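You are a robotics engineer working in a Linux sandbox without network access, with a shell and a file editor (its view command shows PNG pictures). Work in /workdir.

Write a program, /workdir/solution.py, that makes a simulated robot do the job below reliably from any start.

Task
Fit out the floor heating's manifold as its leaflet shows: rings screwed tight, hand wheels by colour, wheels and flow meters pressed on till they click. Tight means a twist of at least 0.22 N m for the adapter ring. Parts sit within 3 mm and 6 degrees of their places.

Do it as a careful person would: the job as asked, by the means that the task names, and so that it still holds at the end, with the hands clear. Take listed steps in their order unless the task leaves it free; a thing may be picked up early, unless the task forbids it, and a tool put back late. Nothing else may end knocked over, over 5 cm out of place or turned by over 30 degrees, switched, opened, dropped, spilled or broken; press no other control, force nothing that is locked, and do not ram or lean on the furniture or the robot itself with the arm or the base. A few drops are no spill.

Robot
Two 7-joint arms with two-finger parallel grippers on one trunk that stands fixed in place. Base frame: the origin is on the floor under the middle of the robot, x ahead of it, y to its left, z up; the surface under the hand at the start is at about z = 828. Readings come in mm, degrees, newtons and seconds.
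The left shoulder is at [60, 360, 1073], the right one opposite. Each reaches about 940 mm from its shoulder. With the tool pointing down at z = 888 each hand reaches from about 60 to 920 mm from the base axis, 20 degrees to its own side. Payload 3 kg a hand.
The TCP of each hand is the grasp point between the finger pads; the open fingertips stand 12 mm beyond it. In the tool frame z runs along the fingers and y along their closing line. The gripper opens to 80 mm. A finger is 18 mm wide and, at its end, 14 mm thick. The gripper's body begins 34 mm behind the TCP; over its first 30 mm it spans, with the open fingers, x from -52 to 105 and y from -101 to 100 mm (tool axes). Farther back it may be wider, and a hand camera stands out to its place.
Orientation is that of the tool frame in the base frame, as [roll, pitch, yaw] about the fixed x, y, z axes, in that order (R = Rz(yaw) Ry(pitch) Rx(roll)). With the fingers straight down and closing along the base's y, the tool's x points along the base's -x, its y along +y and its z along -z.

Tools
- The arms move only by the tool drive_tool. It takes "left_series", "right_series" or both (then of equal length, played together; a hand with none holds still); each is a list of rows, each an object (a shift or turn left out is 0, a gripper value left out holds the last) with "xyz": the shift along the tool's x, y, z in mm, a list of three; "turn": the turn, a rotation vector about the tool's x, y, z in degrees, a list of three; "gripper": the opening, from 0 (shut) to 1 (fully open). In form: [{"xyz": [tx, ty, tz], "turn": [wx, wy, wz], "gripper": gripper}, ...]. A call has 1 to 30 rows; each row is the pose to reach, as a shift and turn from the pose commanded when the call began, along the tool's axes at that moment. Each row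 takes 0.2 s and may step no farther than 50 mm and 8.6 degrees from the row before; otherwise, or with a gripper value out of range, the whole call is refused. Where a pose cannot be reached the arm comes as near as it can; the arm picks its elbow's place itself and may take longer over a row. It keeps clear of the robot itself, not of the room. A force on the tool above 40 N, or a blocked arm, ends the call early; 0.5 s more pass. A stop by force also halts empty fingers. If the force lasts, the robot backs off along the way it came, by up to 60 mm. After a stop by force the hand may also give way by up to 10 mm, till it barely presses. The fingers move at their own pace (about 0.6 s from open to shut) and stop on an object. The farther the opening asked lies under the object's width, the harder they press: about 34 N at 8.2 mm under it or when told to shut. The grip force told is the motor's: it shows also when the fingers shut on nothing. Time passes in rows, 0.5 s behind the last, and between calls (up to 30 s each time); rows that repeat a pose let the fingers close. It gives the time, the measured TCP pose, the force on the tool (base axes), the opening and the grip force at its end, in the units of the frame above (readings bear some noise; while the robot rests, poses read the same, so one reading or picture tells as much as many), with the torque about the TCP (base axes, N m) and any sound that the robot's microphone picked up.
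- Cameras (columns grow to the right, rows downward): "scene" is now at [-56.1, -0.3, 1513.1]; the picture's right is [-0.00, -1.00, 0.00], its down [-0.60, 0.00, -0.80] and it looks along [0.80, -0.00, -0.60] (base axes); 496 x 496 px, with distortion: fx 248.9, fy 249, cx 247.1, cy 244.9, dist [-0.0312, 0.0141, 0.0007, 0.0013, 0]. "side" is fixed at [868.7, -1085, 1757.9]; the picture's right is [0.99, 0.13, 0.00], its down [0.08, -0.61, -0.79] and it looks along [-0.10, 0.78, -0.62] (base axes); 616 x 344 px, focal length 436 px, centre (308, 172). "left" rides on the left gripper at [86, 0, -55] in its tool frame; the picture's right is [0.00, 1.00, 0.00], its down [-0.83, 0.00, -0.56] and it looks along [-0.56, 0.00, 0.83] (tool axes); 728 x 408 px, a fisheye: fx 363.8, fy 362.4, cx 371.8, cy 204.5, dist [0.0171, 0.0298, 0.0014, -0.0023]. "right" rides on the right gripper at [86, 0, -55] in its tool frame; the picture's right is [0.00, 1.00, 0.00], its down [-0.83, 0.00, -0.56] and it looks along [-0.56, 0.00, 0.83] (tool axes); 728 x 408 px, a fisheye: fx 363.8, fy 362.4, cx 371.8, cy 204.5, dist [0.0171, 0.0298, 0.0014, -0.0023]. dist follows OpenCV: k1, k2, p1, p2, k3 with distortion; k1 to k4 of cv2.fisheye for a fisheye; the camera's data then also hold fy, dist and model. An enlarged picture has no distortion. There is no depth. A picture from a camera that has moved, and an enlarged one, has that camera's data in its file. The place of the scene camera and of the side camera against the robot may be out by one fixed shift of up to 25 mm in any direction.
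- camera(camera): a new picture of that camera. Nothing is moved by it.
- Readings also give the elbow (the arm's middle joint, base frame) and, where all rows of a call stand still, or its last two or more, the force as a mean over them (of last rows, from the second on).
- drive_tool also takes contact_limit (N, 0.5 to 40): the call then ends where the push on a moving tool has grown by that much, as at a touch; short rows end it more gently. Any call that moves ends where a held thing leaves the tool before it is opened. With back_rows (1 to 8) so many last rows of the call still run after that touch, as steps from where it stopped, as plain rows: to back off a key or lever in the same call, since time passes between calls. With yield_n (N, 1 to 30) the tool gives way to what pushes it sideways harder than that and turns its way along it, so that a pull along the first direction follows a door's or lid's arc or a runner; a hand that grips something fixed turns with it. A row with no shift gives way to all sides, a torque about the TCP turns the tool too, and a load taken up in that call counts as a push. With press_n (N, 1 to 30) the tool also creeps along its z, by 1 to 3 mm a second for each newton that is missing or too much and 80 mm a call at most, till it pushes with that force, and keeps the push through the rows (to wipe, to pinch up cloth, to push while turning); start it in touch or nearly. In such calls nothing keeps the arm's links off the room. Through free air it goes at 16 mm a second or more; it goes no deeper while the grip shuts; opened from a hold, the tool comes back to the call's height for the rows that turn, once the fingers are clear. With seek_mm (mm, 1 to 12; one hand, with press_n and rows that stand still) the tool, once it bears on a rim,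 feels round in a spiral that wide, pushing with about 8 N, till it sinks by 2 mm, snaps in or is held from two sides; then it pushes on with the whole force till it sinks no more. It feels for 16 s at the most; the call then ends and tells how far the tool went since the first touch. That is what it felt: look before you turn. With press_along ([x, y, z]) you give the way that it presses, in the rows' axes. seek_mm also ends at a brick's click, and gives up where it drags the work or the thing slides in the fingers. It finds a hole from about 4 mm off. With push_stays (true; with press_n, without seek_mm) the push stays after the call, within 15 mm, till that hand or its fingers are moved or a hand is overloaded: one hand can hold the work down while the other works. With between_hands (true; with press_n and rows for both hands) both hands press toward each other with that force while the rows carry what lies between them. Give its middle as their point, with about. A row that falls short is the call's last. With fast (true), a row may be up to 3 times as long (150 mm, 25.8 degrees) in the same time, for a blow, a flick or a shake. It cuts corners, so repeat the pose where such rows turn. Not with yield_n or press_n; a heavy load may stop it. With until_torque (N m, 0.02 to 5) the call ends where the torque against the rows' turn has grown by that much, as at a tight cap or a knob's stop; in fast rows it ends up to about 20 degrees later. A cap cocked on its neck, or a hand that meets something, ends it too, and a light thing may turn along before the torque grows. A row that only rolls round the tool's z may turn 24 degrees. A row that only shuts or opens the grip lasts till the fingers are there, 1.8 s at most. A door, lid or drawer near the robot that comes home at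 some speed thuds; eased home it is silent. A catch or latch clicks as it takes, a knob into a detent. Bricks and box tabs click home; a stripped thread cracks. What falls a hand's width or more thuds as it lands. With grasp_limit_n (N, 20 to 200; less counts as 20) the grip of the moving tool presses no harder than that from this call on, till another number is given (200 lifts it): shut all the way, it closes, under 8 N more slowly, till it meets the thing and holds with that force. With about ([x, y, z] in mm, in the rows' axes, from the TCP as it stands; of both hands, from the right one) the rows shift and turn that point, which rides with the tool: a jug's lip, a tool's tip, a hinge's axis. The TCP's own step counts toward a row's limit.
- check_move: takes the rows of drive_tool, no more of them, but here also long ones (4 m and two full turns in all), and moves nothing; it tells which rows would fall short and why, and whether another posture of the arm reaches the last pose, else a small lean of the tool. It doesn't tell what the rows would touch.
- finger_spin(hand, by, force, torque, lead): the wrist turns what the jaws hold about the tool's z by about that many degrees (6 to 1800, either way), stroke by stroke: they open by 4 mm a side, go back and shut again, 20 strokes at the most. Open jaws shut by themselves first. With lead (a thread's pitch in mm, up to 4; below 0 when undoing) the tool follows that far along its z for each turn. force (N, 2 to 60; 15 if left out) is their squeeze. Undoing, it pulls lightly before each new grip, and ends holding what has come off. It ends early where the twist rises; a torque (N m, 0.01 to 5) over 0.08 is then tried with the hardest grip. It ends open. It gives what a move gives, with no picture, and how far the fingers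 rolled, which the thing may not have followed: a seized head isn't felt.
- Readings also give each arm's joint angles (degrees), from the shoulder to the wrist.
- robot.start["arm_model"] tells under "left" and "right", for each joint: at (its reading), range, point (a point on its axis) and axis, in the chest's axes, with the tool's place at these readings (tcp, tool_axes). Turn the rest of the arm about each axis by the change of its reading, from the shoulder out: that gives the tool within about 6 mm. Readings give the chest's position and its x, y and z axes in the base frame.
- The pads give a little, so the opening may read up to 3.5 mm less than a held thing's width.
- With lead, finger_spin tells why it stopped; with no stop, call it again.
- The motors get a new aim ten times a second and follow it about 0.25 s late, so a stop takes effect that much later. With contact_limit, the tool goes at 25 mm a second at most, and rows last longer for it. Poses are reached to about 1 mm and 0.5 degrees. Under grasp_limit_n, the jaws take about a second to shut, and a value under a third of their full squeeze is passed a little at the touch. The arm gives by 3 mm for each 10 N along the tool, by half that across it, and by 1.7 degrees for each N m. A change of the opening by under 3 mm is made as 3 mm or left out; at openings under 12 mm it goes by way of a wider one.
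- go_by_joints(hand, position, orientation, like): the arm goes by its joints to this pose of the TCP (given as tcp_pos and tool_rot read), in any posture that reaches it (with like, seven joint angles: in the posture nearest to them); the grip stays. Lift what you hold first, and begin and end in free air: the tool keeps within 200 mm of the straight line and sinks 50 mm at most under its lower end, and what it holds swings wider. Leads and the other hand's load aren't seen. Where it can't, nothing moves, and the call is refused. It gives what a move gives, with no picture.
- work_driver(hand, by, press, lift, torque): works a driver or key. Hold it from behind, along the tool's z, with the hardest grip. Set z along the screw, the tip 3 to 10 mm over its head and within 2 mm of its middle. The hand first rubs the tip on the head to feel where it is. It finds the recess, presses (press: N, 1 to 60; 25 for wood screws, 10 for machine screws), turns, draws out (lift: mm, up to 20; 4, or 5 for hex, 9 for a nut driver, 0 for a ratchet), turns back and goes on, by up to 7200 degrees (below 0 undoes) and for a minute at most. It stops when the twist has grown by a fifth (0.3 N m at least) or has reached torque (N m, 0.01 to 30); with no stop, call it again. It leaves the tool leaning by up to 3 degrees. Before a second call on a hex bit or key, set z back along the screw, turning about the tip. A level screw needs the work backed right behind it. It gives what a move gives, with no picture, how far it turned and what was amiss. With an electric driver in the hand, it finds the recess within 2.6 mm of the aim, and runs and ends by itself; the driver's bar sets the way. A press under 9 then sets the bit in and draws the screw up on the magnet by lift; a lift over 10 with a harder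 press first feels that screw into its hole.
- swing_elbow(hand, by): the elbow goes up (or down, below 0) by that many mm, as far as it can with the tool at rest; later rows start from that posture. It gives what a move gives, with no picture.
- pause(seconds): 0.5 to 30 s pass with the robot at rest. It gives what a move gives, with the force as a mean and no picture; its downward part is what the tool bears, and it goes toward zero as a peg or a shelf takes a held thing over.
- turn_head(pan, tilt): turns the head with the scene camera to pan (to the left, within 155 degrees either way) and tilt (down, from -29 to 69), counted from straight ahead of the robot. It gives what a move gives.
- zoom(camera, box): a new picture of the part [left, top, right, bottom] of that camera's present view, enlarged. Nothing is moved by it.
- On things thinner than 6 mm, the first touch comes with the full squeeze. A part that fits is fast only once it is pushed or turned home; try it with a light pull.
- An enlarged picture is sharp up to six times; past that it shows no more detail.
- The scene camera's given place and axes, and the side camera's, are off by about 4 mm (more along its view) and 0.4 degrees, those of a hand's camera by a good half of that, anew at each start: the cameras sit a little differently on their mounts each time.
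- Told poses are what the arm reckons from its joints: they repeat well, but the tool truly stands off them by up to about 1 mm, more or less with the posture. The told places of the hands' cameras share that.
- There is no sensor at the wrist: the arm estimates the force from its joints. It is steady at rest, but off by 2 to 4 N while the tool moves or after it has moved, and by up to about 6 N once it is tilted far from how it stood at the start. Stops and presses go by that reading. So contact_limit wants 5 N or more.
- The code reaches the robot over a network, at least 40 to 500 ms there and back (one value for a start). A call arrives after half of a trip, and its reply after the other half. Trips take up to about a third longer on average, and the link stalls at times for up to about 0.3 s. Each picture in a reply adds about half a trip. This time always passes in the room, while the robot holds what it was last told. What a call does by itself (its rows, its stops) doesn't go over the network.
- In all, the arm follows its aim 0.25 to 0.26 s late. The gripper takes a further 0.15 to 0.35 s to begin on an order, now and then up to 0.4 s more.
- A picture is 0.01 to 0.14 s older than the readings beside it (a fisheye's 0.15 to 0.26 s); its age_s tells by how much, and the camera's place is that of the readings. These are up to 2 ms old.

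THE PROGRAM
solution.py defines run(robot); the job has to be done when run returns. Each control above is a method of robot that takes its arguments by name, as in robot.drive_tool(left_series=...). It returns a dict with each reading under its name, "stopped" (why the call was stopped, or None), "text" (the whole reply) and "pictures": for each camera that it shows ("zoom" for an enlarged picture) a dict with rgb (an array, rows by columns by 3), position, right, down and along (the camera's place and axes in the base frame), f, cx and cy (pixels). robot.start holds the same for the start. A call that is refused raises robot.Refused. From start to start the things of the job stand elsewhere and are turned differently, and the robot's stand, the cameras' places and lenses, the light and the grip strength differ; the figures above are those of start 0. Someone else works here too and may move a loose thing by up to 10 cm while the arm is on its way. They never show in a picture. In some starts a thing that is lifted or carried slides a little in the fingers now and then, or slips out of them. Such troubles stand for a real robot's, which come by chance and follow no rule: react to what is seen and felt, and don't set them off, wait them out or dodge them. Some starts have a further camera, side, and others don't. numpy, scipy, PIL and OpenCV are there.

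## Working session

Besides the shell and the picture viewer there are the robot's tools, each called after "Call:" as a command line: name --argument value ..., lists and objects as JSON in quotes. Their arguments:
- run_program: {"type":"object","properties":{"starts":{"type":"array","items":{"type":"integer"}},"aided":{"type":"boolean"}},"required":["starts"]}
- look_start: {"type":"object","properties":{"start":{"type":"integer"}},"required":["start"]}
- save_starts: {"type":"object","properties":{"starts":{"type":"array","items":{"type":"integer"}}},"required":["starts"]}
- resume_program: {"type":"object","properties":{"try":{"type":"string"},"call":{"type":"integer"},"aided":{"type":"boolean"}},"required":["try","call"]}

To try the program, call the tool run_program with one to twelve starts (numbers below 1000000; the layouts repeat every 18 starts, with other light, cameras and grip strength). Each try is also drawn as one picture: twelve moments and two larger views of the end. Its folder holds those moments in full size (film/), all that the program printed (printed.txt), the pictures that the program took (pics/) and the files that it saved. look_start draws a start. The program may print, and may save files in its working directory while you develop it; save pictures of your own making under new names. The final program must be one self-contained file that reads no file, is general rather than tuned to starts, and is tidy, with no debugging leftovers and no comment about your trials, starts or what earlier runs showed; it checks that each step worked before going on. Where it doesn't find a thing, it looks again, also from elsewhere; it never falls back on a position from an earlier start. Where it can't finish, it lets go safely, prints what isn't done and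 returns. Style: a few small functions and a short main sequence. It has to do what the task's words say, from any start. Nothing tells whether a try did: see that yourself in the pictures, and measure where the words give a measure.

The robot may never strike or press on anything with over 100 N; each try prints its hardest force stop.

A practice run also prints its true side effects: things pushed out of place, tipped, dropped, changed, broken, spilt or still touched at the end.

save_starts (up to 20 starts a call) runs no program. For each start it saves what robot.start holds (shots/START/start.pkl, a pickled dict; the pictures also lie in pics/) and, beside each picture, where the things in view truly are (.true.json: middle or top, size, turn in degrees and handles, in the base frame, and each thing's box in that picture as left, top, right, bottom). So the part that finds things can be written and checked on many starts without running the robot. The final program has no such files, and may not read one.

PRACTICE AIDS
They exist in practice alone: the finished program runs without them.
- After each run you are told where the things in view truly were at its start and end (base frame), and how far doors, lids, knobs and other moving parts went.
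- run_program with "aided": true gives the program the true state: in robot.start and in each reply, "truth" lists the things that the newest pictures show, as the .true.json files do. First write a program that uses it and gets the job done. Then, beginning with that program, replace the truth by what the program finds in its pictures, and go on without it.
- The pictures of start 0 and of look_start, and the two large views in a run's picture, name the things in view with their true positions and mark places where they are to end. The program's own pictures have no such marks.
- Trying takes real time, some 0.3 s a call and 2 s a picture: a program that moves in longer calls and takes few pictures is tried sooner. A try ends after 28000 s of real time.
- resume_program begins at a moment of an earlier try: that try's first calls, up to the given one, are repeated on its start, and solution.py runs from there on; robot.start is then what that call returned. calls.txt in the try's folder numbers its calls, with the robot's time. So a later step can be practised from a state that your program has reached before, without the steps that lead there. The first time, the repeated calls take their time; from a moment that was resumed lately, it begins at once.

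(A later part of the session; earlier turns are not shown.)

```bash
cd /workdir && cat src/4_arm.py src/5_plan.py
```

```text
# --------------------------------------------------------------------------------- the arms

class Chain:
    """An arm's joints, to foresee what it reaches and where its wrist will be."""

    def __init__(self, start, side):
        model = start["arm_model"][side]
        chest = Pose(np.array(start["chest position"]), np.array(start["chest axes"]).T)
        self.rest = np.array(model["at"])
        self.points = np.array([chest.place(*point) for point in model["point"]])
        self.axes = unit(np.array(model["axis"]) @ chest.axes.T)
        self.tool = Pose(chest.place(*model["tcp"]),
                         Rotation.from_matrix(chest.axes @ np.array(model["tool_axes"]).T).as_matrix())
        self.low, self.high = np.array(model["range"]).T + [[6], [-6]]
        self.low[3] = 34  # the elbow is never stretched out
        self.shoulder = self.points[1]

    def posture(self, joints):
        """The tool's pose, and a point and the direction of each joint's axis."""
        matrix, shift, points, axes = np.eye(3), np.zeros(3), [], []
        for point, axis, angle in zip(self.points, self.axes, joints - self.rest):
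            points.append(matrix @ point + shift)
            axes.append(matrix @ axis)
            matrix = matrix @ turn(axis, angle)
            shift = points[-1] - matrix @ point
        return self.tool.moved(matrix, shift), np.array(points), np.array(axes)

    def solve(self, goal, joints):
        """Joint angles near the given ones that put the tool at a pose, or None."""
        def step_for(jacobian, error):
            return jacobian.T @ np.linalg.solve(jacobian @ jacobian.T + 1e-3 * np.eye(6), error)

        for _ in range(25):
            tool, points, axes = self.posture(joints)
            error = np.r_[(goal.origin - tool.origin) / 300,
                          np.radians(rotation_vector(goal.axes @ tool.axes.T))]
            if np.linalg.norm(error) < 3e-3:
                return joints
            error *= min(1, 0.4 / np.linalg.norm(error))
            jacobian = np.vstack([np.cross(axes, tool.origin - points).T / 300, axes.T])
            step = step_for(jacobian, error)
            jacobian[:, np.where(step < 0, joints <= self.low, joints >= self.high)] = 0
            joints = np.clip(joints + np.degrees(step_for(jacobian, error)), self.low, self.high)
        return None

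    def track(self, poses, joints):
        """The joint angles at each of a row of poses, or None if one is out of reach."""
        track = []
        for pose in poses:
            joints = self.solve(pose, joints)
            if joints is None:
                return None
            track.append(joints)
        return track

    def leg(self, start, goal, joints, stride=1):
        """Poses and joint angles from start to goal, rolling whichever way the wrist allows."""
        for rolling in (0, 1):
            poses = between(start, goal, 40 * stride, 7.5 * stride, rolling)
            track = self.track(poses, joints)
            if track:
                return poses, track
        return None

    def wrist(self, joints):
        """Balls (x, y, z, radius) that cover the wrist and the forearm."""
        _, points, axes = self.posture(joints)
        back = unit(points[3] - points[4])
        centres = [points[4], points[4] + 70 * axes[5], points[4] + 70 * axes[5] + 90 * back,
                   points[4] + 200 * back]
        return np.column_stack([centres, [66, 66, 60, 72]])


def between(start, goal, step, angle, long_way=False):
    """Poses along the straight way from start to goal; the hand may roll the long way round."""
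    tip = swing(UP, start.axes.T @ goal.axes[:, 2])
    roll = rotation_vector(rotation(-tip) @ start.axes.T @ goal.axes)[2]
    roll -= np.copysign(360, roll) * long_way
    shift = goal.origin - start.origin
    count = 1 + int(max(np.linalg.norm(shift) / step, (np.linalg.norm(tip) + abs(roll)) / angle))
    return [Pose(start.origin + t * shift, start.axes @ rotation(t * tip) @ turn(UP, t * roll))
            for t in np.arange(1, count + 1) / count]


class Arm:
    """One arm with its gripper and camera. What it holds is kept in the tool's frame."""
    OPEN, HOLD = 80.0, 34.0

    def __init__(self, robot, side):
        self.robot, self.side, self.chain = robot, side, Chain(robot.start, side)
        self.fix, self.held, self.clicked = np.zeros(6), None, False
        self.note(robot.start)
        outward = np.sign(self.chain.shoulder[1])
        self.park = Pose(np.array([430, 420 * outward, 1130.0]), tool_axes(0))
        self.park_joints = self.chain.leg(self.chain.tool, self.park, self.chain.rest)[1][-1]

    def note(self, reply):
        def reading(name):
            return np.array(reply[f"{self.side}_{name}"], float)

        axes = Rotation.from_euler("xyz", reading("tool_rot"), degrees=True).as_matrix()
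        self.pose, self.joints = Pose(reading("tcp_pos"), axes), reading("joint angles")
        self.force, self.width = reading("force"), float(reading("width"))
        self.clicked |= "snap" in reply["text"]
        if self.held and self.width < 5:
            name, self.held = self.held.shape.name, None
            raise Lost(f"the {name} has slipped out of the fingers")
        return reply

    def drive(self, rows, **options):
        return self.note(self.robot.drive_tool(**{self.side + "_series": rows}, **options))

    def rows(self, poses, width=None):
        grip = {} if width is None else {"gripper": min(width / self.OPEN, 1)}
        return [{"xyz": self.pose.local(pose.origin).tolist(), **grip,
                 "turn": rotation_vector(self.pose.axes.T @ pose.axes).tolist()} for pose in poses]

    def follow(self, poses, width=None):
        """Go through the poses in free air, and come to rest at the last."""
        poses = [*poses, poses[-1]]
        for first in range(0, len(poses), 20):
            piece = poses[first:first + 20]
            stopped = self.drive(self.rows(piece, width))["stopped"]
            if stopped or np.linalg.norm(self.pose.origin - piece[-1].origin) > 6:
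                raise Trouble(f"the {self.side} hand did not get there: {stopped}")

    def go(self, goal, width=None):
        self.follow(between(self.pose, goal, 40, 7.5), width)

    def go_exactly(self, goal, width=None):
        for _ in range(3):
            self.go(goal, width)
            if np.linalg.norm(self.pose.origin - goal.origin) < 0.4:
                break

    def feel_to(self, goal, limit=6):
        """Go slowly; tell whether something was touched on the way."""
        rows = self.rows(between(self.pose, goal, 10, 7.5)[:30])
        return bool(self.drive(rows, contact_limit=limit)["stopped"])

    def shift(self, shift, **options):
        """Move the aim of the hand, which under a load is not where the hand is."""
        return self.drive(self.rows(between(self.pose, self.pose.shifted(shift), 4, 7.5)), **options)

    def spin(self, **options):
        return self.note(self.robot.finger_spin(hand=self.side, **options))

    def set_jaws(self, width, force=HOLD):
        self.drive([{"gripper": min(width / self.OPEN, 1)}] * 2, grasp_limit_n=force)

    def release(self, width):
        self.held = None
        self.set_jaws(width)

    def look(self):
        view = View(self.robot.camera(camera=self.side)["pictures"][self.side], self.fix)
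        for sign, outline_ in itertools.product((-1, 1), (PAD, FINGER)):
            view.hide(np.array([self.pose.place(x, sign * (self.width / 2 + y), z)
                                for x in (-9.5, 9.5) for y, z in outline_]))
        return view

    @property
    def load(self):
        """What it holds, in the base frame."""
        return self.held.carried_by(self.pose)


# --------------------------------------------------------------------------------- planning

PAD = ((0, -6), (0, 12), (14.5, 12), (14.5, -6))  # outlines: outward from the jaw, along the tool
FINGER = ((0, -6), (14.5, -2), (27, -22), (27, -36), (8, -36))
TOP, MARGIN = 7, 8  # columns of a block
TOO_DEAR = 40.0


def grid(*spans):
    return np.array(list(itertools.product(*(np.linspace(*span) for span in spans))))


def hand_balls(width):
    """Balls (x, y, z, radius) in the tool's frame that cover the hand and its camera."""
    finger = np.vstack([grid((-9.5, 9.5, 5), (0, 14.5, 4), (12, 12, 1)),
                        grid((-9.5, 9.5, 2), (0, 14.5, 2), (-2, 5, 2)),
                        grid((-9.5, 9.5, 2), (21, 21, 1), (-12, -12, 1)),
                        grid((-9.5, 9.5, 2), (27, 27, 1), (-22, -22, 1))]) + width / 2 * Y
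    points = np.vstack([finger, finger * [1, -1, 1],
                        grid((-20, 20, 4), (-101, 101, 15), (-34, -34, 1)),
                        grid((-32, 32, 2), (-101, 101, 9), (-100, -60, 2)),
                        grid((-52, -52, 1), (-30, 30, 6), (-83, -47, 2))])
    return np.vstack([np.column_stack([points, np.zeros(len(points))]),
                      [[92, 0, -66, 21], [55, 0, -80, 20], [0, 0, -130, 46], [0, 0, -190, 48]]])


def part_balls(part):
    heights = np.linspace(0, part.shape.height - 1e-3, 8)
    return np.array([[*part.at(h), part.shape.radius_at(h)] for h in heights])


def carried(balls, pose):
    return np.column_stack([balls[:, :3] @ pose.axes.T + pose.origin, balls[:, 3]])


def block(centre, along, half, top, radius=0.0, margin=6.0, slope=0.0):
    """An upright box with rounded corners, of which a margin should stay free."""
    return [*centre[:2], *unit(along * FLAT + 1e-9 * X)[:2], *half, radius, top, margin, slope]


def box(stand, xs, ys, height, margin=6.0, slope=0.0):
    return block(stand.place(np.mean(xs), np.mean(ys), 0), stand.axes[:, 0],
                 (np.ptp(xs) / 2, np.ptp(ys) / 2), COUNTER + height, 0.0, margin, slope)


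def part_blocks(part):
    sine, blocks = np.linalg.norm(part.axis[:2]), []
    for low, high, r0, r1, _ in part.shape.bands:
        radius = max(r0, r1)
        top = max(part.at(low)[2], part.at(high)[2]) + radius * sine
        blocks.append(block(part.at((low + high) / 2), part.axis,
                            ((high - low) / 2 * sine, radius * sine), top, radius * (1 - sine)))
    return blocks


def tray_blocks(tray):
    x, y = tray.HALF
    rims = [box(tray, (s * x, s * (x - 4)), (-y, y), tray.RIM, 3) for s in (-1, 1)]
    rims += [box(tray, (-x, x), (s * y, s * (y - 4)), tray.RIM, 3) for s in (-1, 1)]
    behind = [box(tray, (x + gap, 500), (-y - 60, left), height, 12)
              for gap, left, height in tray.BEHIND[tray.colour]]
    return [box(tray, (-x, x), (-y, y), tray.FLOOR, 2), *rims, *behind,
            *(blocks for cup in tray.cups() for blocks in part_blocks(cup))]


def manifold_blocks(manifold):
    return [box(manifold, (-53, -19), (-158, 158), 48), box(manifold, (25, 59), (-158, 158), 60),
            box(manifold, (-78, 78), (-120, 120), 8),
            *(blocks for part in manifold.parts() for blocks in part_blocks(part))]


def leaflet_blocks(corner):
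    return [box(corner, (0, 152), (0, 400), 255, 16, 1.7), box(corner, (0, 192), (0, 400), 5),
            box(corner, (152, 192), (50, 400), 120, 16)]


def gaps(balls, blocks):
    """How far each ball is from each block."""
    x, y, dx, dy, long, wide, radius, top, _, slope = blocks.T
    x, y = balls[:, :1] - x, balls[:, 1:2] - y
    along, across = x * dx + y * dy, abs(y * dx - x * dy) - wide
    over = (balls[:, 2:3] - top + slope * np.maximum(long - along, 0)) / np.hypot(1, slope)
    return apart(apart(abs(along) - long, across) - radius, over) - balls[:, 3:]


def apart(a, b):
    return np.where((a > 0) & (b > 0), np.hypot(a, b), np.maximum(a, b))


def crowding(balls, blocks):
    """The cost of coming as near to the blocks as the balls do."""
    blocks = blocks[blocks[:, TOP] + 2 * blocks[:, MARGIN] > (balls[:, 2] - balls[:, 3]).min()]
    lack = np.maximum(1 - gaps(balls, blocks).min(0) / blocks[:, MARGIN], 0)
    return float(np.sum(6 * lack ** 2 + 60 * np.maximum(lack - 1, 0)))


@dataclass(eq=False)
class Option:
    """A pose of the hand, with the width of what it grips and how much wider the jaws open."""
    pose: Pose
    cost: float = 0.0
    span: float = 0.0
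    slack: float = 0.0
    held: Part = None

    @property
    def opening(self):
        return self.span + self.slack


def awkwardness(arm, pose):
    """Upright hands are liked best, with the camera towards the robot."""
    outward = unit((pose.origin - arm.chain.shoulder) * FLAT + 400 * X)
    return (pose.lean / 30) ** 2 + 0.5 * (1 + pose.axes[:, 0] @ outward)


def strain(arm, pose, blocks):
    """The cost of the arm's posture at a pose."""
    chain = arm.chain
    if np.linalg.norm(pose.place(0, 0, -207) - chain.shoulder) > 810:
        return np.inf
    leg = chain.leg(arm.park, pose, arm.park_joints, stride=4)
    if leg is None:
        return np.inf
    joints = leg[1][-1]
    room = np.minimum(joints - chain.low, chain.high - joints)
    return 4 * np.sum(np.maximum(1 - room / 16, 0) ** 2) + crowding(chain.wrist(joints), blocks)


def cheapest(arm, options, blocks, limit=TOO_DEAR):
    """The option that suits the arm and the room best, with its whole cost; or None."""
    hands, rated, best = {}, [], None
    for option in options:
        if option.pose.lean < 53 and option.cost < limit:
            if option.opening not in hands:
                hands[option.opening] = hand_balls(option.opening)
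            cost = crowding(carried(hands[option.opening], option.pose), blocks)
            rated.append(replace(option, cost=option.cost + cost + awkwardness(arm, option.pose)))
    for option in sorted(rated, key=lambda option: option.cost):
        if option.cost >= limit:
            break
        option.cost += strain(arm, option.pose, blocks)
        if option.cost < limit:
            best, limit = option, option.cost
    return best


def slanted_grasps(part):
    """Grasps from the part's upper end, after which it can be set down upright."""
    frame, options = rotation(swing(UP, part.axis)), []
    for spin, slant in itertools.product(range(0, 360, 12), (0, 12, 24, 36, 45, 51, -24, -45, -51)):
        axes = frame @ tool_axes(bearing(part.axis) + spin, slant)
        if abs(axes[2, 1]) > 0.25 or axes[2, 2] > -0.6:
            continue
        for tips, bite in itertools.product(part.shape.grips, (9, 6.5) if part.tilt > 30 else (0,)):
            span = 2 * part.shape.radius_at(tips + 4)
            lift = unit(UP - part.axis[2] * part.axis) * (part.tilt > 30)
            origin = (part.at(tips + pad_reach(-part.axis @ axes))
                      + lift * (pad_reach(-lift @ axes) - bite))
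            pose = Pose(origin, axes)
            cost = 3 * part.shape.grips.index(tips) + (bite == 6.5)
            options += [Option(pose, cost + dear, span, slack, part.seen_from(pose))
                        for slack, dear in ((16, 0), (8, 2))]
    return options


def pad_reach(direction):
    """How far the pads extend from the TCP in a direction of the tool's frame."""
    return 9 * abs(direction[0]) + max(12 * direction[2], -6 * direction[2])


def pinches(part):
    """Grasps from straight above of a part that lies, good for turning it."""
    shape, options = part.shape, []
    sides = [((low + high) / 2, 2 * max(r0, r1), 0)
             for low, high, r0, r1, _ in shape.bands if high - low > 12]
    ends = [(shape.height / 2, shape.height, 90)]
    for (h, span, yaw), flip, tip, bite in itertools.product(
            sides + ends, (0, 180), (0, -12, 12), (9, 6.5, 4)):
        axes = turn(part.axis, tip) @ tool_axes(bearing(part.axis) + yaw + flip)
        pose = Pose(part.at(h) + (bite - 12) * axes[:, 2], axes)
        cost = (9 - bite) ** 2 / 5 + yaw / 30
        options += [Option(pose, cost + dear, span, slack, part.seen_from(pose))
                    for slack, dear in ((14, 0), (7, 2))]
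    return options


def placements(grasp, target):
    """The poses at which what a grasp holds is at the target."""
    aligned = rotation(swing(grasp.held.axis, target.axis))
    turned = [turn(target.axis, spin) @ aligned for spin in range(0, 360, 10)]
    return [replace(grasp, pose=Pose(target.foot - axes @ grasp.held.foot, axes), cost=0, slack=10)
            for axes in turned]


def viewpoints(point, distance, heading=0.0):
    """Poses from which the camera has a point in the middle of its free view."""
    options = []
    for turned, lean, farther in itertools.product((0, -20, 20, -45, 45), (0, 12, 24), (0, 40, 90)):
        axes, far = tool_axes(heading + turned, lean), distance + farther
        cost = (turned / 15) ** 2 + (lean / 15) ** 2 + farther / 20
        options.append(Option(Pose(point - axes @ [-0.2 * far, 0, far], axes), cost, Arm.OPEN))
    return options


def detours(arm, goal):
    """Ever more roundabout ways to a pose, as lists of stops."""
    def aloft(pose, height, back):
        inward = unit((arm.chain.shoulder - pose.origin) * FLAT)
        return pose.shifted(back * inward + max(height - pose.origin[2], 0) * UP)

    for height, back in ((0, 0), (1020, 0), (1020, 50), (1060, 120), (1110, 50), (1110, 200)):
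        start, end = aloft(arm.pose, height, back), aloft(goal, height, back)
        yield [start, end, goal]
        yield [start, Pose(end.origin, start.axes), end, goal]
        yield [start, Pose(start.origin, end.axes), end, goal]
    yield [start, Pose(arm.park.origin, start.axes), arm.park, Pose(arm.park.origin, end.axes), end, goal]


def way_through(arm, stops):
    poses, track = [arm.pose], [arm.joints]
    for stop in stops:
        if not np.allclose(stop.place(50, 50, 0), poses[-1].place(50, 50, 0), atol=0.2):
            leg = arm.chain.leg(poses[-1], stop, track[-1])
            if leg is None:
                return None
            poses, track = poses + leg[0], track + leg[1]
    return poses, track


def free_way(arm, goal, blocks):
    """Poses that lead to the goal and keep off each block, or no nearer to it than its ends."""
    balls = hand_balls(arm.width)
    if arm.held:
        balls = np.vstack([balls, part_balls(arm.held)])
    best, least = None, 0.7
    for way in filter(None, (way_through(arm, stops) for stops in detours(arm, goal))):
        room = np.array([gaps(np.vstack([carried(balls, pose), arm.chain.wrist(joints)]), blocks).min(0)
                         for pose, joints in zip(*way)])
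        wanted = np.minimum(room[[0, -1]].min(0), 25)
        lack = np.max((wanted - room.min(0)) / np.maximum(wanted, 5))
        if lack < least:
            best, least = way[0], lack
        if lack < 0.1:
            break
    if best is None:
        raise Trouble(f"there is no free way for the {arm.side} hand")
    return best
```

```bash
cd /workdir && cat src/6_job.py
```

```text
# --------------------------------------------------------------------------------- the room

class Bench:
    """What is known of the things on the counter, and how the hands get about among them."""
    NEAR, FAR = 135.0, 225.0  # distances from which the manifold and a tray are looked at

    def __init__(self, robot):
        self.left, self.right = self.arms = Arm(robot, "left"), Arm(robot, "right")
        self.fixtures = [block(0 * X, X, (3000, 3000), COUNTER, margin=2)]
        self.manifold, self.trays, self.loose = None, {}, {arm: [] for arm in self.arms}
        self.supplies = {self.left: (INSERT, RING), self.right: (*WHEELS.values(), METER)}
        self.edge = np.inf

    def blocks(self):
        blocks = self.fixtures + (manifold_blocks(self.manifold) if self.manifold else [])
        blocks += sum(map(tray_blocks, self.trays.values()), [])
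        return np.array(blocks + sum(map(part_blocks, sum(self.loose.values(), [])), []))

    def floor_at(self, point):
        return COUNTER + Tray.FLOOR * any(tray.holds(point) for tray in self.trays.values())

    def choose(self, arm, options, purpose):
        option = cheapest(arm, options, self.blocks())
        if option is None:
            raise Trouble(f"the {arm.side} hand finds no room to {purpose}")
        return option

    def park(self, arm):
        if np.linalg.norm(arm.pose.origin - arm.park.origin) > 10:
            arm.follow(free_way(arm, arm.park, self.blocks()))

    def travel(self, arm, goal, width=None):
        self.park(self.right if arm is self.left else self.left)
        arm.follow(free_way(arm, goal, self.blocks()), width)

    def view(self, arm, point, distance, heading=0.0):
        pose = self.choose(arm, viewpoints(point, distance, heading), "look").pose
        self.travel(arm, pose, None if arm.held else Arm.OPEN)
        return arm.look()

    def search(self, arm, guess):
        """Find the manifold or a tray, looking from other places if need be."""
        for shift in (0 * X, 130 * Y, -130 * Y, -110 * X, 110 * X):
            view = self.view(arm, guess.origin + shift + 20 * UP, self.FAR)
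            stand = find_stand(view, guess.shifted(shift), (150, 150))
            if stand.score > 1.1:
                return stand
        raise Trouble(f"the {getattr(guess, 'colour', 'manifold')} is nowhere to be seen")

    def view_manifold(self, arm, heading=0.0, station=None):
        """Look at the manifold from nearby, and note where it is now."""
        across = 0 if station is None else 0.6 * Manifold.ACROSS[station]
        for again in (0, 1, 2):
            view = self.view(arm, self.manifold.place(0, across, 70), self.NEAR + 20 * again, heading)
            seen = refit_stand(view, self.manifold, 8)
            if seen.score > 1.0:
                self.manifold = refit_stand(view, seen, 2)
                return view
            self.manifold = self.search(arm, self.manifold)
        raise Trouble("the manifold cannot be made out")

    def view_tray(self, arm):
        for _ in range(3):
            view = self.view(arm, self.trays[arm].origin, self.FAR)
            seen = refit_stand(view, self.trays[arm], 9)
            if seen.score > 1.1:
                self.trays[arm] = seen
                return view
            self.trays[arm] = self.search(arm, self.trays[arm])
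        raise Trouble(f"the {self.trays[arm].colour} cannot be made out")

    def calibrate(self, arm):
        """Learn how the hand's camera sits, from three sides of the manifold."""
        for sides in ((55, -55), (35, -35), (70, -20)):
            views = [self.view_manifold(arm)]
            views += [self.view(arm, self.manifold.place(0, 0, 70), self.NEAR, side) for side in sides]
            fix, misfit = camera_fix(views, self.manifold)
            if misfit < 0.45:
                arm.fix = fix
                self.manifold = refit_stand(views[0], self.manifold)
                return views
        raise Trouble(f"the {arm.side} camera's views do not agree")

    def get_bearings(self):
        for arm in self.arms:
            arm.go(arm.park)
        self.manifold = self.search(self.left, Manifold(np.array([720, 0, COUNTER]), np.eye(3)))
        self.fixtures.append(box(self.manifold, (135, 500), (-200, 200), 260, 12))
        for arm, colour, y in ((self.right, "white tray", -325), (self.left, "green tray", 320)):
            views = self.calibrate(arm)
            self.edge = min(self.edge, *(wood_ends(view, self.manifold.place(-85, y, 0), -X, 120)
                                         for view in views for y in (-105, 105)))
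            self.colours = collar_colours(views[0], self.manifold)
            guess = Tray(self.manifold.origin + [-20, y, 0], np.eye(3), colour=colour)
            self.trays[arm] = self.search(arm, guess)
        self.fixtures += leaflet_blocks(find_leaflet(self.view_tray(self.left), self.trays[self.left]))

    def missing(self, shape):
        wanted = 1 if shape in WHEELS.values() else 4
        return wanted - sum(fitted is shape for fitted, _ in self.manifold.fitted)

    def note_parts(self, arm, view, centre, reach):
        """Add the loose parts that a picture shows to those that are known."""
        known, cups = self.loose[arm], self.trays[arm].cups()
        for shape in filter(self.missing, self.supplies[arm]):
            for part in find_parts(view, shape, centre, reach, self.floor_at, cups, self.missing(shape) + 2):
                if (part.score > shape.doubt
                        and sum(other.shape is shape for other in known) < self.missing(shape)
                        and all(np.linalg.norm(other.middle - part.middle) > 13 for other in known)):
                    known.append(part)

    def survey(self, arm, shape):
        """The loose parts of a shape: in their tray, or else anywhere about it."""
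        view = self.view_tray(arm)
        self.loose[arm] = []
        self.note_parts(arm, view, self.trays[arm].origin, (112, 140))
        inward = -np.sign(arm.chain.shoulder[1]) * Y
        for shift, heading in ((-50 * X, 25), (170 * inward, 0), (-130 * inward, 0), (80 * X, -25),
                               (330 * inward - 50 * X, 0), (0 * X, None)):
            found = [part for part in self.loose[arm] if part.shape is shape]
            if found or heading is None:
                return found
            centre = self.trays[arm].origin + shift
            self.note_parts(arm, self.view(arm, centre, self.FAR, heading), centre, (130, 170))


# --------------------------------------------------------------------------------- the work

class Fitter(Bench):
    HOVER = 65.0

    def grasps_for(self, arm, parts, station):
        """Grasps with which a part can also be brought to its seat, the cost of that included."""
        blocks, seatings, grasps = self.blocks(), {}, []
        for grasp in sum(map(slanted_grasps, parts), []):
            key = tuple(np.round([*grasp.held.axis * 20, *grasp.held.foot / 4]))
            if key not in seatings:
                seat = self.manifold.seat(grasp.held.shape, station)
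                seatings[key] = cheapest(arm, placements(grasp, seat), blocks)
            if seatings[key]:
                grasps.append(replace(grasp, cost=grasp.cost + seatings[key].cost))
        return grasps

    def fetch(self, arm, shape, station):
        """Pick up a part for a station; one that lies awkwardly is first laid down anew."""
        for _ in range(3):
            parts = self.survey(arm, shape)
            if not parts:
                raise Trouble(f"no {shape.name} is to be found")
            grasp = cheapest(arm, self.grasps_for(arm, parts, station), self.blocks())
            lying = sum((pinches(part) for part in parts if part.tilt > 30), [])
            pinch = cheapest(arm, lying, self.blocks(), grasp.cost - 12 if grasp else TOO_DEAR)
            if not (grasp or pinch):
                break
            self.pick(arm, pinch or grasp)
            if not pinch:
                return
            self.lay_down(arm)
        raise Trouble(f"no {shape.name} can be taken hold of")

    def pick(self, arm, grasp):
        planned = grasp.held.carried_by(grasp.pose)
        part = min(self.loose[arm], key=lambda part: np.linalg.norm(part.middle - planned.middle))
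        screens = [other for other in self.loose[arm] if other is not part] + self.trays[arm].cups()
        self.travel(arm, grasp.pose.shifted(self.HOVER * UP), Arm.OPEN)
        seen = refit_part(arm.look(), part, 4, screens)
        if seen.score < 0.7 * part.shape.doubt:
            raise Trouble(f"the {part.shape.name} is no longer where it was")
        matrix = turn(UP, bearing(seen.axis) - bearing(part.axis))
        pose = grasp.pose.moved(matrix, seen.foot - matrix @ part.foot)
        arm.go_exactly(pose.shifted(45 * UP), grasp.opening)
        if arm.feel_to(pose):
            raise Trouble(f"something is in the way of the fingers at the {part.shape.name}")
        arm.go_exactly(pose)
        again = refit_part(arm.look(), seen, 4, screens)
        arm.set_jaws(0)
        if abs(arm.width + 0.7 - grasp.span) > 3:
            arm.release(grasp.opening)
            raise Trouble(f"the fingers have not got the {part.shape.name}")
        arm.held, arm.grasp = grasp.held, grasp
        self.loose[arm].remove(part)
        arm.go(pose.shifted(self.HOVER * UP))

    def check_load(self, arm, view):
        """See how the part sits in the fingers now."""
        x, y, z = arm.pose.axes.T
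        seen = fit_part(view, arm.load, [6 * x, 6 * z], [12 * y], stiffness=0.3)
        arm.held = seen.seen_from(arm.pose)
        arm.grasp = replace(arm.grasp, held=arm.held)

    def spots(self, arm):
        """Ways in which the held part could rest in its tray, those with most room first."""
        shape, tray, spots = arm.held.shape, self.trays[arm], []
        blocks = self.blocks()
        blocks = blocks[blocks[:, TOP] > COUNTER + Tray.FLOOR + 2]
        tilt = 0 if arm.held.axis[2] < -0.55 else shape.tilts[1]
        for x, y, turned in grid((-50, 50, 5), (-90, 90, 7), (-30, 30, 3) if tilt else (0, 0, 1)):
            point = tray.place(x, y, Tray.FLOOR)
            axis = turn(UP, bearing(arm.chain.shoulder - point) + turned) @ turn(Y, tilt) @ UP
            part = Part(shape, point - shape.height / 2 * axis * FLAT + shape.sag(tilt) * UP, axis)
            spots.append(replace(part, score=gaps(part_balls(part), blocks).min()))
        return sorted(spots, key=lambda part: -part.score)[:20]

    def lay_down(self, arm):
        """Put the held part into its tray where it is easy to take again."""
        self.check_load(arm, self.view(arm, self.trays[arm].origin, self.NEAR + 30))
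        blocks, options = self.blocks(), []
        for spot in self.spots(arm):
            later = cheapest(arm, slanted_grasps(spot), blocks)
            dear = later.cost if later else TOO_DEAR / 2
            options += [replace(option, cost=dear) for option in placements(arm.grasp, spot)]
        option = self.choose(arm, options, f"lay the {arm.held.shape.name} down")
        self.travel(arm, option.pose.shifted(self.HOVER * UP))
        arm.go(option.pose.shifted(15 * UP))
        arm.feel_to(option.pose.shifted(-2 * UP), 5)
        self.let_go(arm)

    def let_go(self, arm):
        arm.shift(0.5 * UP)
        arm.release(arm.grasp.opening)
        arm.go(arm.pose.shifted(self.HOVER * UP))

    def put_in(self, arm, station):
        """Lower the held part into its seat, feeling for the opening if it meets the rim."""
        shape = arm.held.shape

        def seating():
            seat = self.manifold.seat(shape, station)
            rest = replace(seat, foot=seat.at(shape.proud))
            return self.choose(arm, placements(arm.grasp, rest), f"fit the {shape.name}").pose

        heading = np.clip(bearing(-seating().axes[:, 0]), -45, 45)
        self.check_load(arm, self.view_manifold(arm, heading, station))
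        pose, arm.clicked = seating(), False
        self.travel(arm, pose.shifted(self.HOVER * UP))
        arm.go_exactly(pose.shifted((shape.depth + 7) * UP))
        touched = arm.feel_to(pose.shifted(-7 * UP))
        if touched and arm.pose.origin[2] - pose.origin[2] > shape.depth / 2:
            down = -arm.pose.axes[2]
            arm.drive([{"xyz": [0, 0, 0]}] * 2, press_n=10, seek_mm=4, press_along=down.tolist())
        if not touched or arm.pose.origin[2] - pose.origin[2] > shape.depth / 2:
            raise Trouble(f"the {shape.name} does not find its seat")

    def press_home(self, arm):
        pushed, resting_force = 0.0, arm.force[2]
        while not arm.clicked and pushed < 30 and arm.force[2] < 35:
            if arm.shift(-2.5 * UP)["stopped"]:
                pushed = 0
                break
            pushed += 2.5
        arm.shift((pushed + 1) * UP)
        if not arm.clicked:
            raise Trouble(f"the {arm.held.shape.name} does not click")

    def confirm(self, arm, shape, station):
        before = self.manifold.fitted
        self.manifold.fitted += ((shape, station),)
        view = self.view_manifold(arm, 0, station)
        parts = self.manifold.parts()
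        seen = fit_part(view, replace(parts[-1], foot=parts[-1].at(4 * (shape is RING))), [3 * X, 3 * Y],
                        screens=[p for p in parts[:-1] if np.linalg.norm((p.foot - parts[-1].foot) * FLAT) > 20])
        if seen.score < 0.7 * shape.doubt or np.linalg.norm((seen.foot - parts[-1].foot) * FLAT) > 3:
            self.manifold.fitted = before
            raise Trouble(f"the {shape.name} is not seen in its place")

    def recover(self, arm):
        """Get the hand clear of whatever it is at."""
        if arm.pose.origin[2] < 985:
            arm.go(arm.pose.shifted(min(self.HOVER, 990 - arm.pose.origin[2]) * UP))

    def fit(self, shape, station):
        arm = self.left if shape in self.supplies[self.left] else self.right
        for tries_left in reversed(range(6)):
            try:
                if not arm.held:
                    self.fetch(arm, shape, station)
                self.put_in(arm, station)
                if shape.clicks:
                    self.press_home(arm)
                self.let_go(arm)
                return self.confirm(arm, shape, station)
            except Trouble:
                self.recover(arm)
                if not tries_left:
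                    raise

    def either_arm(self, options, purpose):
        best = [(cheapest(arm, options, self.blocks()), arm) for arm in self.arms]
        best = [(option.cost, arm.side, option, arm) for option, arm in best if option]
        if not best:
            raise Trouble(f"no hand finds room to {purpose}")
        return min(best)[2:]

    def screw_tight(self, station):
        def grips():
            point = self.manifold.seat(RING, station).at(RING.proud + 15)
            return [Option(Pose(point, tool_axes(heading)), 0, 35, 10) for heading in (-20, 0, 20)]

        _, arm = self.either_arm(grips(), "screw the ring")
        self.view_manifold(arm, 0, station)
        option = self.choose(arm, grips(), "screw the ring")
        self.travel(arm, option.pose.shifted(45 * UP), option.opening)
        arm.go_exactly(option.pose.shifted(25 * UP))
        if arm.feel_to(option.pose):
            raise Trouble("something is in the way of the fingers at the ring")
        arm.go_exactly(option.pose)
        reply = arm.spin(by=1500, force=20, torque=0.3, lead=1.5)
        arm.set_jaws(0, 30)
        arm.drive([{"turn": [0, 0, angle]} for angle in (*range(5, 41, 5), 40, 40)])
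        arm.release(option.opening + 5)
        arm.go(arm.pose.shifted(self.HOVER * UP))

    def slide_manifold(self, distance):
        """Push the manifold away by its front bar, or (below 0) draw it near by it."""
        way = np.sign(distance)

        def hooks():
            x = Manifold.FRONT - way * 38
            heading = bearing(self.manifold.axes[:, 0])
            return [Option(Pose(self.manifold.place(x, 0, z), tool_axes(heading, lean)), (z - 40) / 4, Arm.OPEN)
                    for z in (40, 44, 48) for lean in (0, 7, 14)]

        _, arm = self.either_arm(hooks(), "move the manifold")
        self.view_manifold(arm)
        pose = self.choose(arm, hooks(), "move the manifold").pose
        self.travel(arm, pose.shifted(self.HOVER * UP), Arm.OPEN)
        if arm.feel_to(pose):
            raise Trouble("something is in the way of the fingers at the manifold")
        along = way * self.manifold.axes[:, 0]
        arm.shift((abs(distance) + 16) * along)
        arm.shift(-14 * along)
        self.manifold = self.manifold.shifted(abs(distance) * along)
        arm.go(arm.pose.shifted(self.HOVER * UP))
        self.view_manifold(arm)

    def excess_reach(self):
        """How much too far away the back row is for upright screwing and for both arms."""
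        far = np.array([[np.linalg.norm((self.manifold.seat(SPIGOT, station).foot - arm.chain.shoulder) * FLAT)
                         for arm in self.arms] for station in range(4)])
        return max(far.min(1).max() - 785, far.max() - 885) / 0.82


def run(robot):
    job = Fitter(robot)
    job.get_bearings()
    home = job.manifold.origin
    if job.excess_reach() > 0:
        job.slide_manifold(-min(job.excess_reach() + 8, job.edge + 15))
    for shape in (INSERT, RING):
        for station in (3, 2, 1, 0):
            job.fit(shape, station)
    for station in range(4):
        job.screw_tight(station)
    for station, colour in enumerate(job.colours):
        job.fit(WHEELS[colour], station)
    if (home - job.manifold.origin)[0] > 20:
        job.slide_manifold((home - job.manifold.origin)[0])
    for station in range(4):
        job.fit(METER, station)
    for arm in job.arms:
        job.park(arm)
```

```bash
cd /workdir && ls runs | tail -8 && cat runs/019_start0/log.txt | head -150 && cat exp.py
```

```text
015_start17
015_start9
016_start6
017_start6
018_start6
019_start0
020_start0
021_start0
[   4    8] search <[711.5 -12.8 828. ] y-1.3 s1.94>
[   7   17] view_manifold <[707.  -12.1 828. ] y-1.1 s1.99>
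[  11   25] calibrate [-1.3  3.6  1.3 -0.1 -0.  -0.2] edge inf
[  13   29] search <[ 664.8 -351.6  828. ] y-8.4 s1.74>
[  16   36] view_manifold <[711.6 -12.4 828. ] y-1.3 s2.02>
[  20   43] calibrate [-1.3  1.2  0.4 -0.4 -0.1 -0.2] edge 103
[  22   47] search <[655.5 302.1 828. ] y3.2 s1.65>
[  24   49] fit valve insert 3
[  26   51]   survey val[657. 355.]t0:1.69 val[661. 280.]t0:1.65 val[724. 333.]t0:1.51 val[746. 275.]t0:1.46 ada[610. 332.]t0:2.02 ada[606. 396.]t0:2.02 ada[641. 210.]t0:1.99 ada[613. 268.]t0:1.97
[  26   51]   pick left <opt 1.2 at [723.7 333.2 869.6] h-0 lean12 span15+16>
[  28   55]     see/pick d[ 0.1 -0.6  0. ] turn 0.0 s1.59
[  32   61]     feel_to False miss [-0.1 -0.6  0.5] F[2.9 1.5 1.7]
[  36   65]     see/pick d[0.2 0.1 0. ] turn 0.0 s1.34
[  37   67]     set_jaws (0,) w14.0 F[2.5 1.  0.8]
[  38   68]   put_in left 3
[  38   68]     choose fit the valve insert <opt 0.6 at [ 751.1 -107.2  925.6] h-30 lean12 span15+10>
[  40   71]     view_manifold <[711.3 -13.3 828. ] y-1.5 s1.91>
[  40   71]     see/check_load d[ 0.5 -0.3 -0.5] turn 1.2 s1.07
[  40   71]     choose fit the valve insert <opt 0.5 at [ 750.6 -107.1  926. ] h-30 lean11 span15+10>
[  45   79]     feel_to True miss [ 0.4 -0.2  6.8] F[1.5 0.9 2.1]
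[  47   82]   set_jaws (np.float64(31.4),) w30.8 F[1.8 0.1 1. ]
[  50   86]   view_manifold <[710.8 -13.4 828. ] y-1.6 s1.91>
[  50   86]   see/confirm d[-0.6  0.7  0. ] turn 0.0 s1.42
[  50   86] fit valve insert 2
[  52   90]   survey val[657. 355.]t0:1.62 val[661. 280.]t0:1.47 val[746. 274.]t0:1.41 ada[606. 396.]t0:2.03 ada[610. 332.]t0:2.01 ada[641. 210.]t0:1.97 ada[613. 267.]t0:1.95
[  52   90]   pick left <opt 1.2 at [745.5 274.4 869.6] h-0 lean12 span15+16>
[  54   94]     see/pick d[0.7 0.8 0. ] turn 0.0 s1.63
[  58  100]     feel_to False miss [-0.  -0.1 -0.5] F[2.6 0.6 1.8]
[  60  101]     see/pick d[ 0.7 -0.2  0. ] turn 0.0 s0.95
[  61  103]     set_jaws (0,) w14.0 F[2.7 1.  1.4]
[  62  104]   put_in left 2
[  62  104]     choose fit the valve insert <opt 0.6 at [751.9 -45.6 925.6] h-20 lean12 span15+10>
[  64  107]     view_manifold <[711.  -13.4 828. ] y-1.6 s1.78>
[  64  107]     see/check_load d[ 1.1 -0.4 -0.2] turn 1.6 s0.99
[  64  107]     choose fit the valve insert <opt 0.4 at [751.5 -45.3 925.6] h-20 lean10 span15+10>
[  69  115]     feel_to True miss [ 0.8 -0.   6.9] F[0.5 0.4 1.6]
[  71  118]   set_jaws (np.float64(31.4),) w31.8 F[0.3 0.3 1.6]
[  74  122]   view_manifold <[711.1 -13.6 828. ] y-1.6 s1.89>
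[  74  122]   see/confirm d[-0.4 -0.2  0. ] turn 0.0 s1.29
[  74  122] fit valve insert 1
[  76  125]   survey val[661. 280.]t0:1.69 val[656. 355.]t0:1.64 ada[609. 332.]t0:2.05 ada[606. 396.]t0:2.03 ada[640. 210.]t0:1.97 ada[613. 268.]t0:1.96
[  76  125]   pick left <opt 1.2 at [660.8 279.9 869.6] h-0 lean12 span15+16>
[  78  129]     see/pick d[1.  0.3 0. ] turn 0.0 s1.69
[  82  135]     feel_to False miss [-0.5  0.7  0.4] F[ 0.8 -0.3 -0.9]
[  86  138]     see/pick d[ 1. -0.  0.] turn 0.0 s0.98
[  87  140]     set_jaws (0,) w14.0 F[ 1.   0.5 -0.3]
[  88  141]   put_in left 1
[  88  141]     choose fit the valve insert <opt 0.6 at [753.9  16.2 925.6] h-20 lean12 span15+10>
[  90  144]     view_manifold <[710.9 -13.2 828. ] y-1.5 s1.85>
[  90  144]     see/check_load d[-0.2  0.1  0.3] turn 0.4 s1.06
[  90  144]     choose fit the valve insert <opt 0.9 at [753.8  16.7 925.3] h-20 lean12 span15+10>
[  95  151]     feel_to True miss [ 0.2 -0.3  7.6] F[3.  0.4 0.9]
[  97  154]   set_jaws (np.float64(31.4),) w31.0 F[2.4 0.3 0.6]
[ 100  158]   view_manifold <[710.5 -13.5 828. ] y-1.6 s1.86>
[ 100  158]   see/confirm d[-0.3 -0.1  0. ] turn 0.0 s1.24
[ 100  158] fit valve insert 0
[ 102  162]   survey val[656. 355.]t0:1.60 ada[606. 396.]t0:2.04 ada[610. 332.]t0:2.04 ada[613. 268.]t0:1.97 ada[641. 210.]t0:1.93
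[ 102  162]   pick left <opt 1.3 at [656.4 355.2 869.6] h36 lean12 span15+16>
[ 104  165]     see/pick d[0.4 0.7 0. ] turn 0.0 s1.65
[ 107  170]     feel_to False miss [ 0.4 -0.2  0.5] F[ 1.1 -0.9  0.4]
[ 111  174]     see/pick d[ 0.6 -0.4  0. ] turn 0.0 s1.19
[ 112  176]     set_jaws (0,) w14.0 F[ 1.9  1.6 -0.5]
[ 113  177]   put_in left 0
[ 113  177]     choose fit the valve insert <opt 0.6 at [755.   78.3 925.6] h-10 lean12 span15+10>
[ 115  180]     view_manifold <[710.6 -13.4 828. ] y-1.5 s1.71>
[ 115  180]     see/check_load d[ 0.7 -0.1 -0.2] turn 0.3 s0.88
[ 115  180]     choose fit the valve insert <opt 0.6 at [754.2  78.6 925.7] h-10 lean12 span15+10>
[ 120  188]     feel_to True miss [ 0.1 -0.1  7. ] F[3.8 0.9 2. ]
[ 122  190]   set_jaws (np.float64(31.4),) w30.8 F[3.6 0.3 0. ]
[ 125  194]   view_manifold <[710.6 -14.1 828. ] y-1.5 s1.81>
[ 125  194]   see/confirm d[ 0.2 -0.5  0. ] turn 0.0 s1.26
[ 125  194] fit adapter ring 3
[ 127  197]   survey ada[610. 332.]t0:2.03 ada[606. 396.]t0:1.98 ada[641. 210.]t0:1.97 ada[613. 268.]t0:1.97
[ 127  197]   pick left <opt 0.3 at [609.7 331.9 848.6] h-0 lean12 span35+16>
[ 129  201]     see/pick d[-0.2 -0.2  0. ] turn 0.0 s1.84
[ 133  208]     feel_to False miss [-0.2 -0.4 -1.4] F[2.9 1.4 1.1]
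[ 137  211]     see/pick d[-0.7 -1.1  0. ] turn 0.0 s1.59
[ 138  213]     set_jaws (0,) w34.4 F[2.1 0.  0.4]
[ 139  214]   put_in left 3
[ 139  214]     choose fit the adapter ring <opt 0.2 at [ 750.2 -108.1  920.6] h-30 lean12 span35+10>
[ 141  218]     view_manifold <[710.6 -13.1 828. ] y-1.6 s1.77>
[ 141  218]     see/check_load d[ 0.1 -0.1  0.8] turn 1.3 s1.88
[ 141  218]     choose fit the adapter ring <opt 0.2 at [ 750.  -107.2  919.8] h-20 lean13 span35+10>
[ 146  225]     feel_to True miss [ 0.1 -0.3  7.9] F[2.7 0.7 1. ]
[ 148  228]   set_jaws (np.float64(51.2),) w51.4 F[2.5 1.3 0.1]
[ 151  231]   view_manifold <[711.2 -13.8 828. ] y-1.6 s1.71>
[ 151  231]   see/confirm d[ 1.4 -0.8  0. ] turn 0.0 s1.63
[ 151  231] fit adapter ring 2
[ 153  235]   survey ada[606. 396.]t0:2.03 ada[641. 210.]t0:1.99 ada[613. 268.]t0:1.96
[ 153  235]   pick left <opt 0.4 at [612.9 267.7 848.6] h-12 lean12 span35+16>
[ 155  239]     see/pick d[-0.1  0.1  0. ] turn 0.0 s1.87
[ 159  246]     feel_to False miss [-0.5  0.   0.2] F[1.3 0.1 1.8]
[ 161  247]     see/pick d[ 1.3 -0.4  0. ] turn 0.0 s1.74
[ 162  249]     set_jaws (0,) w35.2 F[ 1.7 -0.3  2. ]
[ 163  250]   put_in left 2
[ 163  250]     choose fit the adapter ring <opt 0.2 at [752.3 -46.  920.6] h-30 lean12 span35+10>
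[ 165  253]     view_manifold <[710.2 -13.6 828. ] y-1.6 s1.63>
[ 165  253]     see/check_load d[ 0.2 -0.1  0.8] turn 1.2 s1.71
[ 165  253]     choose fit the adapter ring <opt 0.2 at [751.1 -45.6 919.8] h-30 lean13 span35+10>
[ 170  261]     feel_to True miss [-0.2 -0.1  7.9] F[ 2.6 -1.  -2.3]
[ 172  263]   set_jaws (np.float64(51.2),) w51.2 F[ 2.2 -0.3  0.6]
[ 175  267]   view_manifold <[711.  -14.2 828. ] y-1.7 s1.70>
[ 175  267]   see/confirm d[ 0.3 -0.2  0. ] turn 0.0 s1.60
[ 175  267] fit adapter ring 1
[ 177  271]   survey ada[606. 396.]t0:2.06 ada[641. 210.]t0:1.92
[ 177  271]   pick left <opt 0.1 at [640.9 210.4 847. ] h-48 lean0 span35+16>
[ 179  275]     see/pick d[ 0.3 -0.1  0. ] turn 0.0 s2.04
[ 183  281]     feel_to False miss [0.6 0.1 0.3] F[-0.1 -0.8 -0.7]
[ 187  284]     see/pick d[ 0.  -0.7  0. ] turn 0.0 s1.73
[ 188  286]     set_jaws (0,) w35.2 F[1.3 1.7 0. ]
[ 189  288]   put_in left 1
[ 189  288]     choose fit the adapter ring <opt 0.0 at [753.9  15.6 919. ] h-20 lean0 span35+10>
[ 191  290]     view_manifold <[710.4 -14.  828. ] y-1.7 s1.63>
[ 191  290]     see/check_load d[ 1.1 -0.4 -0. ] turn 1.9 s1.51
[ 191  290]     choose fit the adapter ring <opt 0.0 at [751.9  16.2 919. ] h-20 lean2 span35+10>
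[ 196  297]     feel_to True miss [-0.3  0.4  7.7] F[1.9 0.4 1. ]
[ 198  299]   set_jaws (np.float64(51.2),) w51.2 F[1.4 0.5 1.5]
[ 201  303]   view_manifold <[710.2 -13.8 828. ] y-1.6 s1.64>
[ 201  303]   see/confirm d[-0.1 -0.5  0. ] turn 0.0 s1.58
[ 201  303] fit adapter ring 0
[ 203  307]   survey ada[606. 396.]t0:2.04
[ 203  307]   pick left <opt 0.3 at [606.1 395.9 847. ] h72 lean0 span35+16>
[ 205  311]     see/pick d[ 0.4 -0.3  0. ] turn 0.0 s1.85
[ 209  317]     feel_to False miss [-0.  -0.3  0. ] F[ 0.9 -0.7 -0.2]
[ 211  318]     see/pick d[0.  0.2 0. ] turn 0.0 s1.44
[ 212  320]     set_jaws (0,) w35.2 F[ 1.3 -0.5 -0.7]
[ 213  322]   put_in left 0
[ 213  322]     choose fit the adapter ring <opt 0.0 at [754.8  77.9 919. ] h-10 lean0 span35+10>
[ 215  325]     view_manifold <[710.4 -14.2 828. ] y-1.5 s1.60>
[ 215  325]     see/check_load d[ 0.8 -0.1  0.6] turn 1.9 s1.55
[ 215  325]     choose fit the adapter ring <opt 0.0 at [753.9  77.9 918.4] h-10 lean2 span35+10>
[ 220  332]     feel_to True miss [0.2 0.2 8.2] F[1.6 0.4 0.4]
[ 222  334]   set_jaws (np.float64(51.2),) w51.4 F[1.5 1.3 0. ]
[ 225  338]   view_manifold <[710.3 -14.1 828. ] y-1.6 s1.61>
[ 225  338]   see/confirm d[-0.2  0.   0. ] turn 0.0 s1.57
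[ 225  338] screw_tight 0
[ 227  340]   view_manifold <[710.4 -14.  828. ] y-1.6 s1.61>
[ 227  340]   choose screw the ring <opt 0.2 at [754.9  77.8 919. ] h-0 lean0 span35+10>
[ 231  346]   feel_to False miss [-0.4  0.1 -0.7] F[ 2.   1.1 -0.3]
[ 235  425]   * finger_spin [754.0, 77.8, 915.2] [180.0, -0.3, 35.2] F [0.4, 0.6, 0.1] M [0.11, -0.03, -0.12] w 54.8 g 0.2 the twist at the wrist rose to the torque asked for ['fingers rolled: 1081.0', 'strokes: 8']
[ 236  426]   set_jaws (0, 30) w34.6 F[ 1.7 -0.2  0.1]
[ 237  429]   * drive_tool [754.1, 78.0, 915.4] [-179.8, 0.0, -4.0] F [0.5, 0.7, 0.5] M [-0.14, -0.02, 0.18] w 34.8 g 30.9  []
[ 238  431]   set_jaws (50,) w49.6 F[0.4 0.9 0.5]
[ 239  432] screw_tight 1
[ 243  444]   view_manifold <[710.  -13.5 828. ] y-1.5 s1.60>
[ 243  444]   choose screw the ring <opt 0.2 at [752.8  16.5 919. ] h20 lean0 span35+10>
[ 248  452]   feel_to False miss [-0.3  0.5 -0.7] F[-1.3 -0.4  3.1]
[ 252  522]   * finger_spin [752.8, 16.5, 914.6] [-179.3, 0.1, 108.9] F [-0.2, -1.4, 0.7] M [0.1, 0.01, -0.14] w 54.2 g 0.2  ['fingers rolled: 990.0', 'strokes: 7']
[ 253  524]   set_jaws (0, 30) w35.2 F[-2.5 -2.7  0.8]
[ 254  527]   * drive_tool [752.3, 15.6, 914.4] [-179.8, 0.1, 70.5] F [5.5, 1.6, 1.4] M [0.15, 0.04, -0.01] w 34.8 g 28.8  []
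import pickle
np.set_printoptions(precision=2, suppress=True, linewidth=200)
def run(robot):
    m=pickle.load(open('/workdir/shots/0/start.pkl','rb')); robot.start={**m,**robot.start}
    A=Arm(robot,'left'); p=A.pose.origin.copy(); print(p,A.joints)
    def show(t,r): print(t,r['clock'],A.pose.origin[2],round(bearing(-A.pose.axes[:,0]),1),'F',A.force,'M',r['left_moment'][2],A.width,r['left_grip_force'],(r['stopped'] or '')[-90:],'crack' in r['text'])
    def roll(a): 
        n=int(abs(a)/23)+1; return [{'turn':[0,0,a*k/n]} for k in range(1,n+1)]
    for k in range(15):
        back=bearing(-A.pose.axes[:,0])-50
        rows=roll(back); 
        r=A.drive([{'gripper':46/80}]+rows+[rows[-1],{**rows[-1],'gripper':0}],grasp_limit_n=20 if k<13 else 30)
        rows=roll(100); 
        for i,row in enumerate(rows): row['xyz']=[0,0,.42*(i+1)/len(rows)*(k<11)]
        r=A.drive(rows+rows[-1:]); show(f'turn{k}',r)
        if k>9: print('   ',[t['yaw'] for t in robot.camera(camera='left')['truth'] if 'ring' in t['name'] and t['centre'][1]>60])
    r=A.drive([{'gripper':46/80}]); show('open',r)
```

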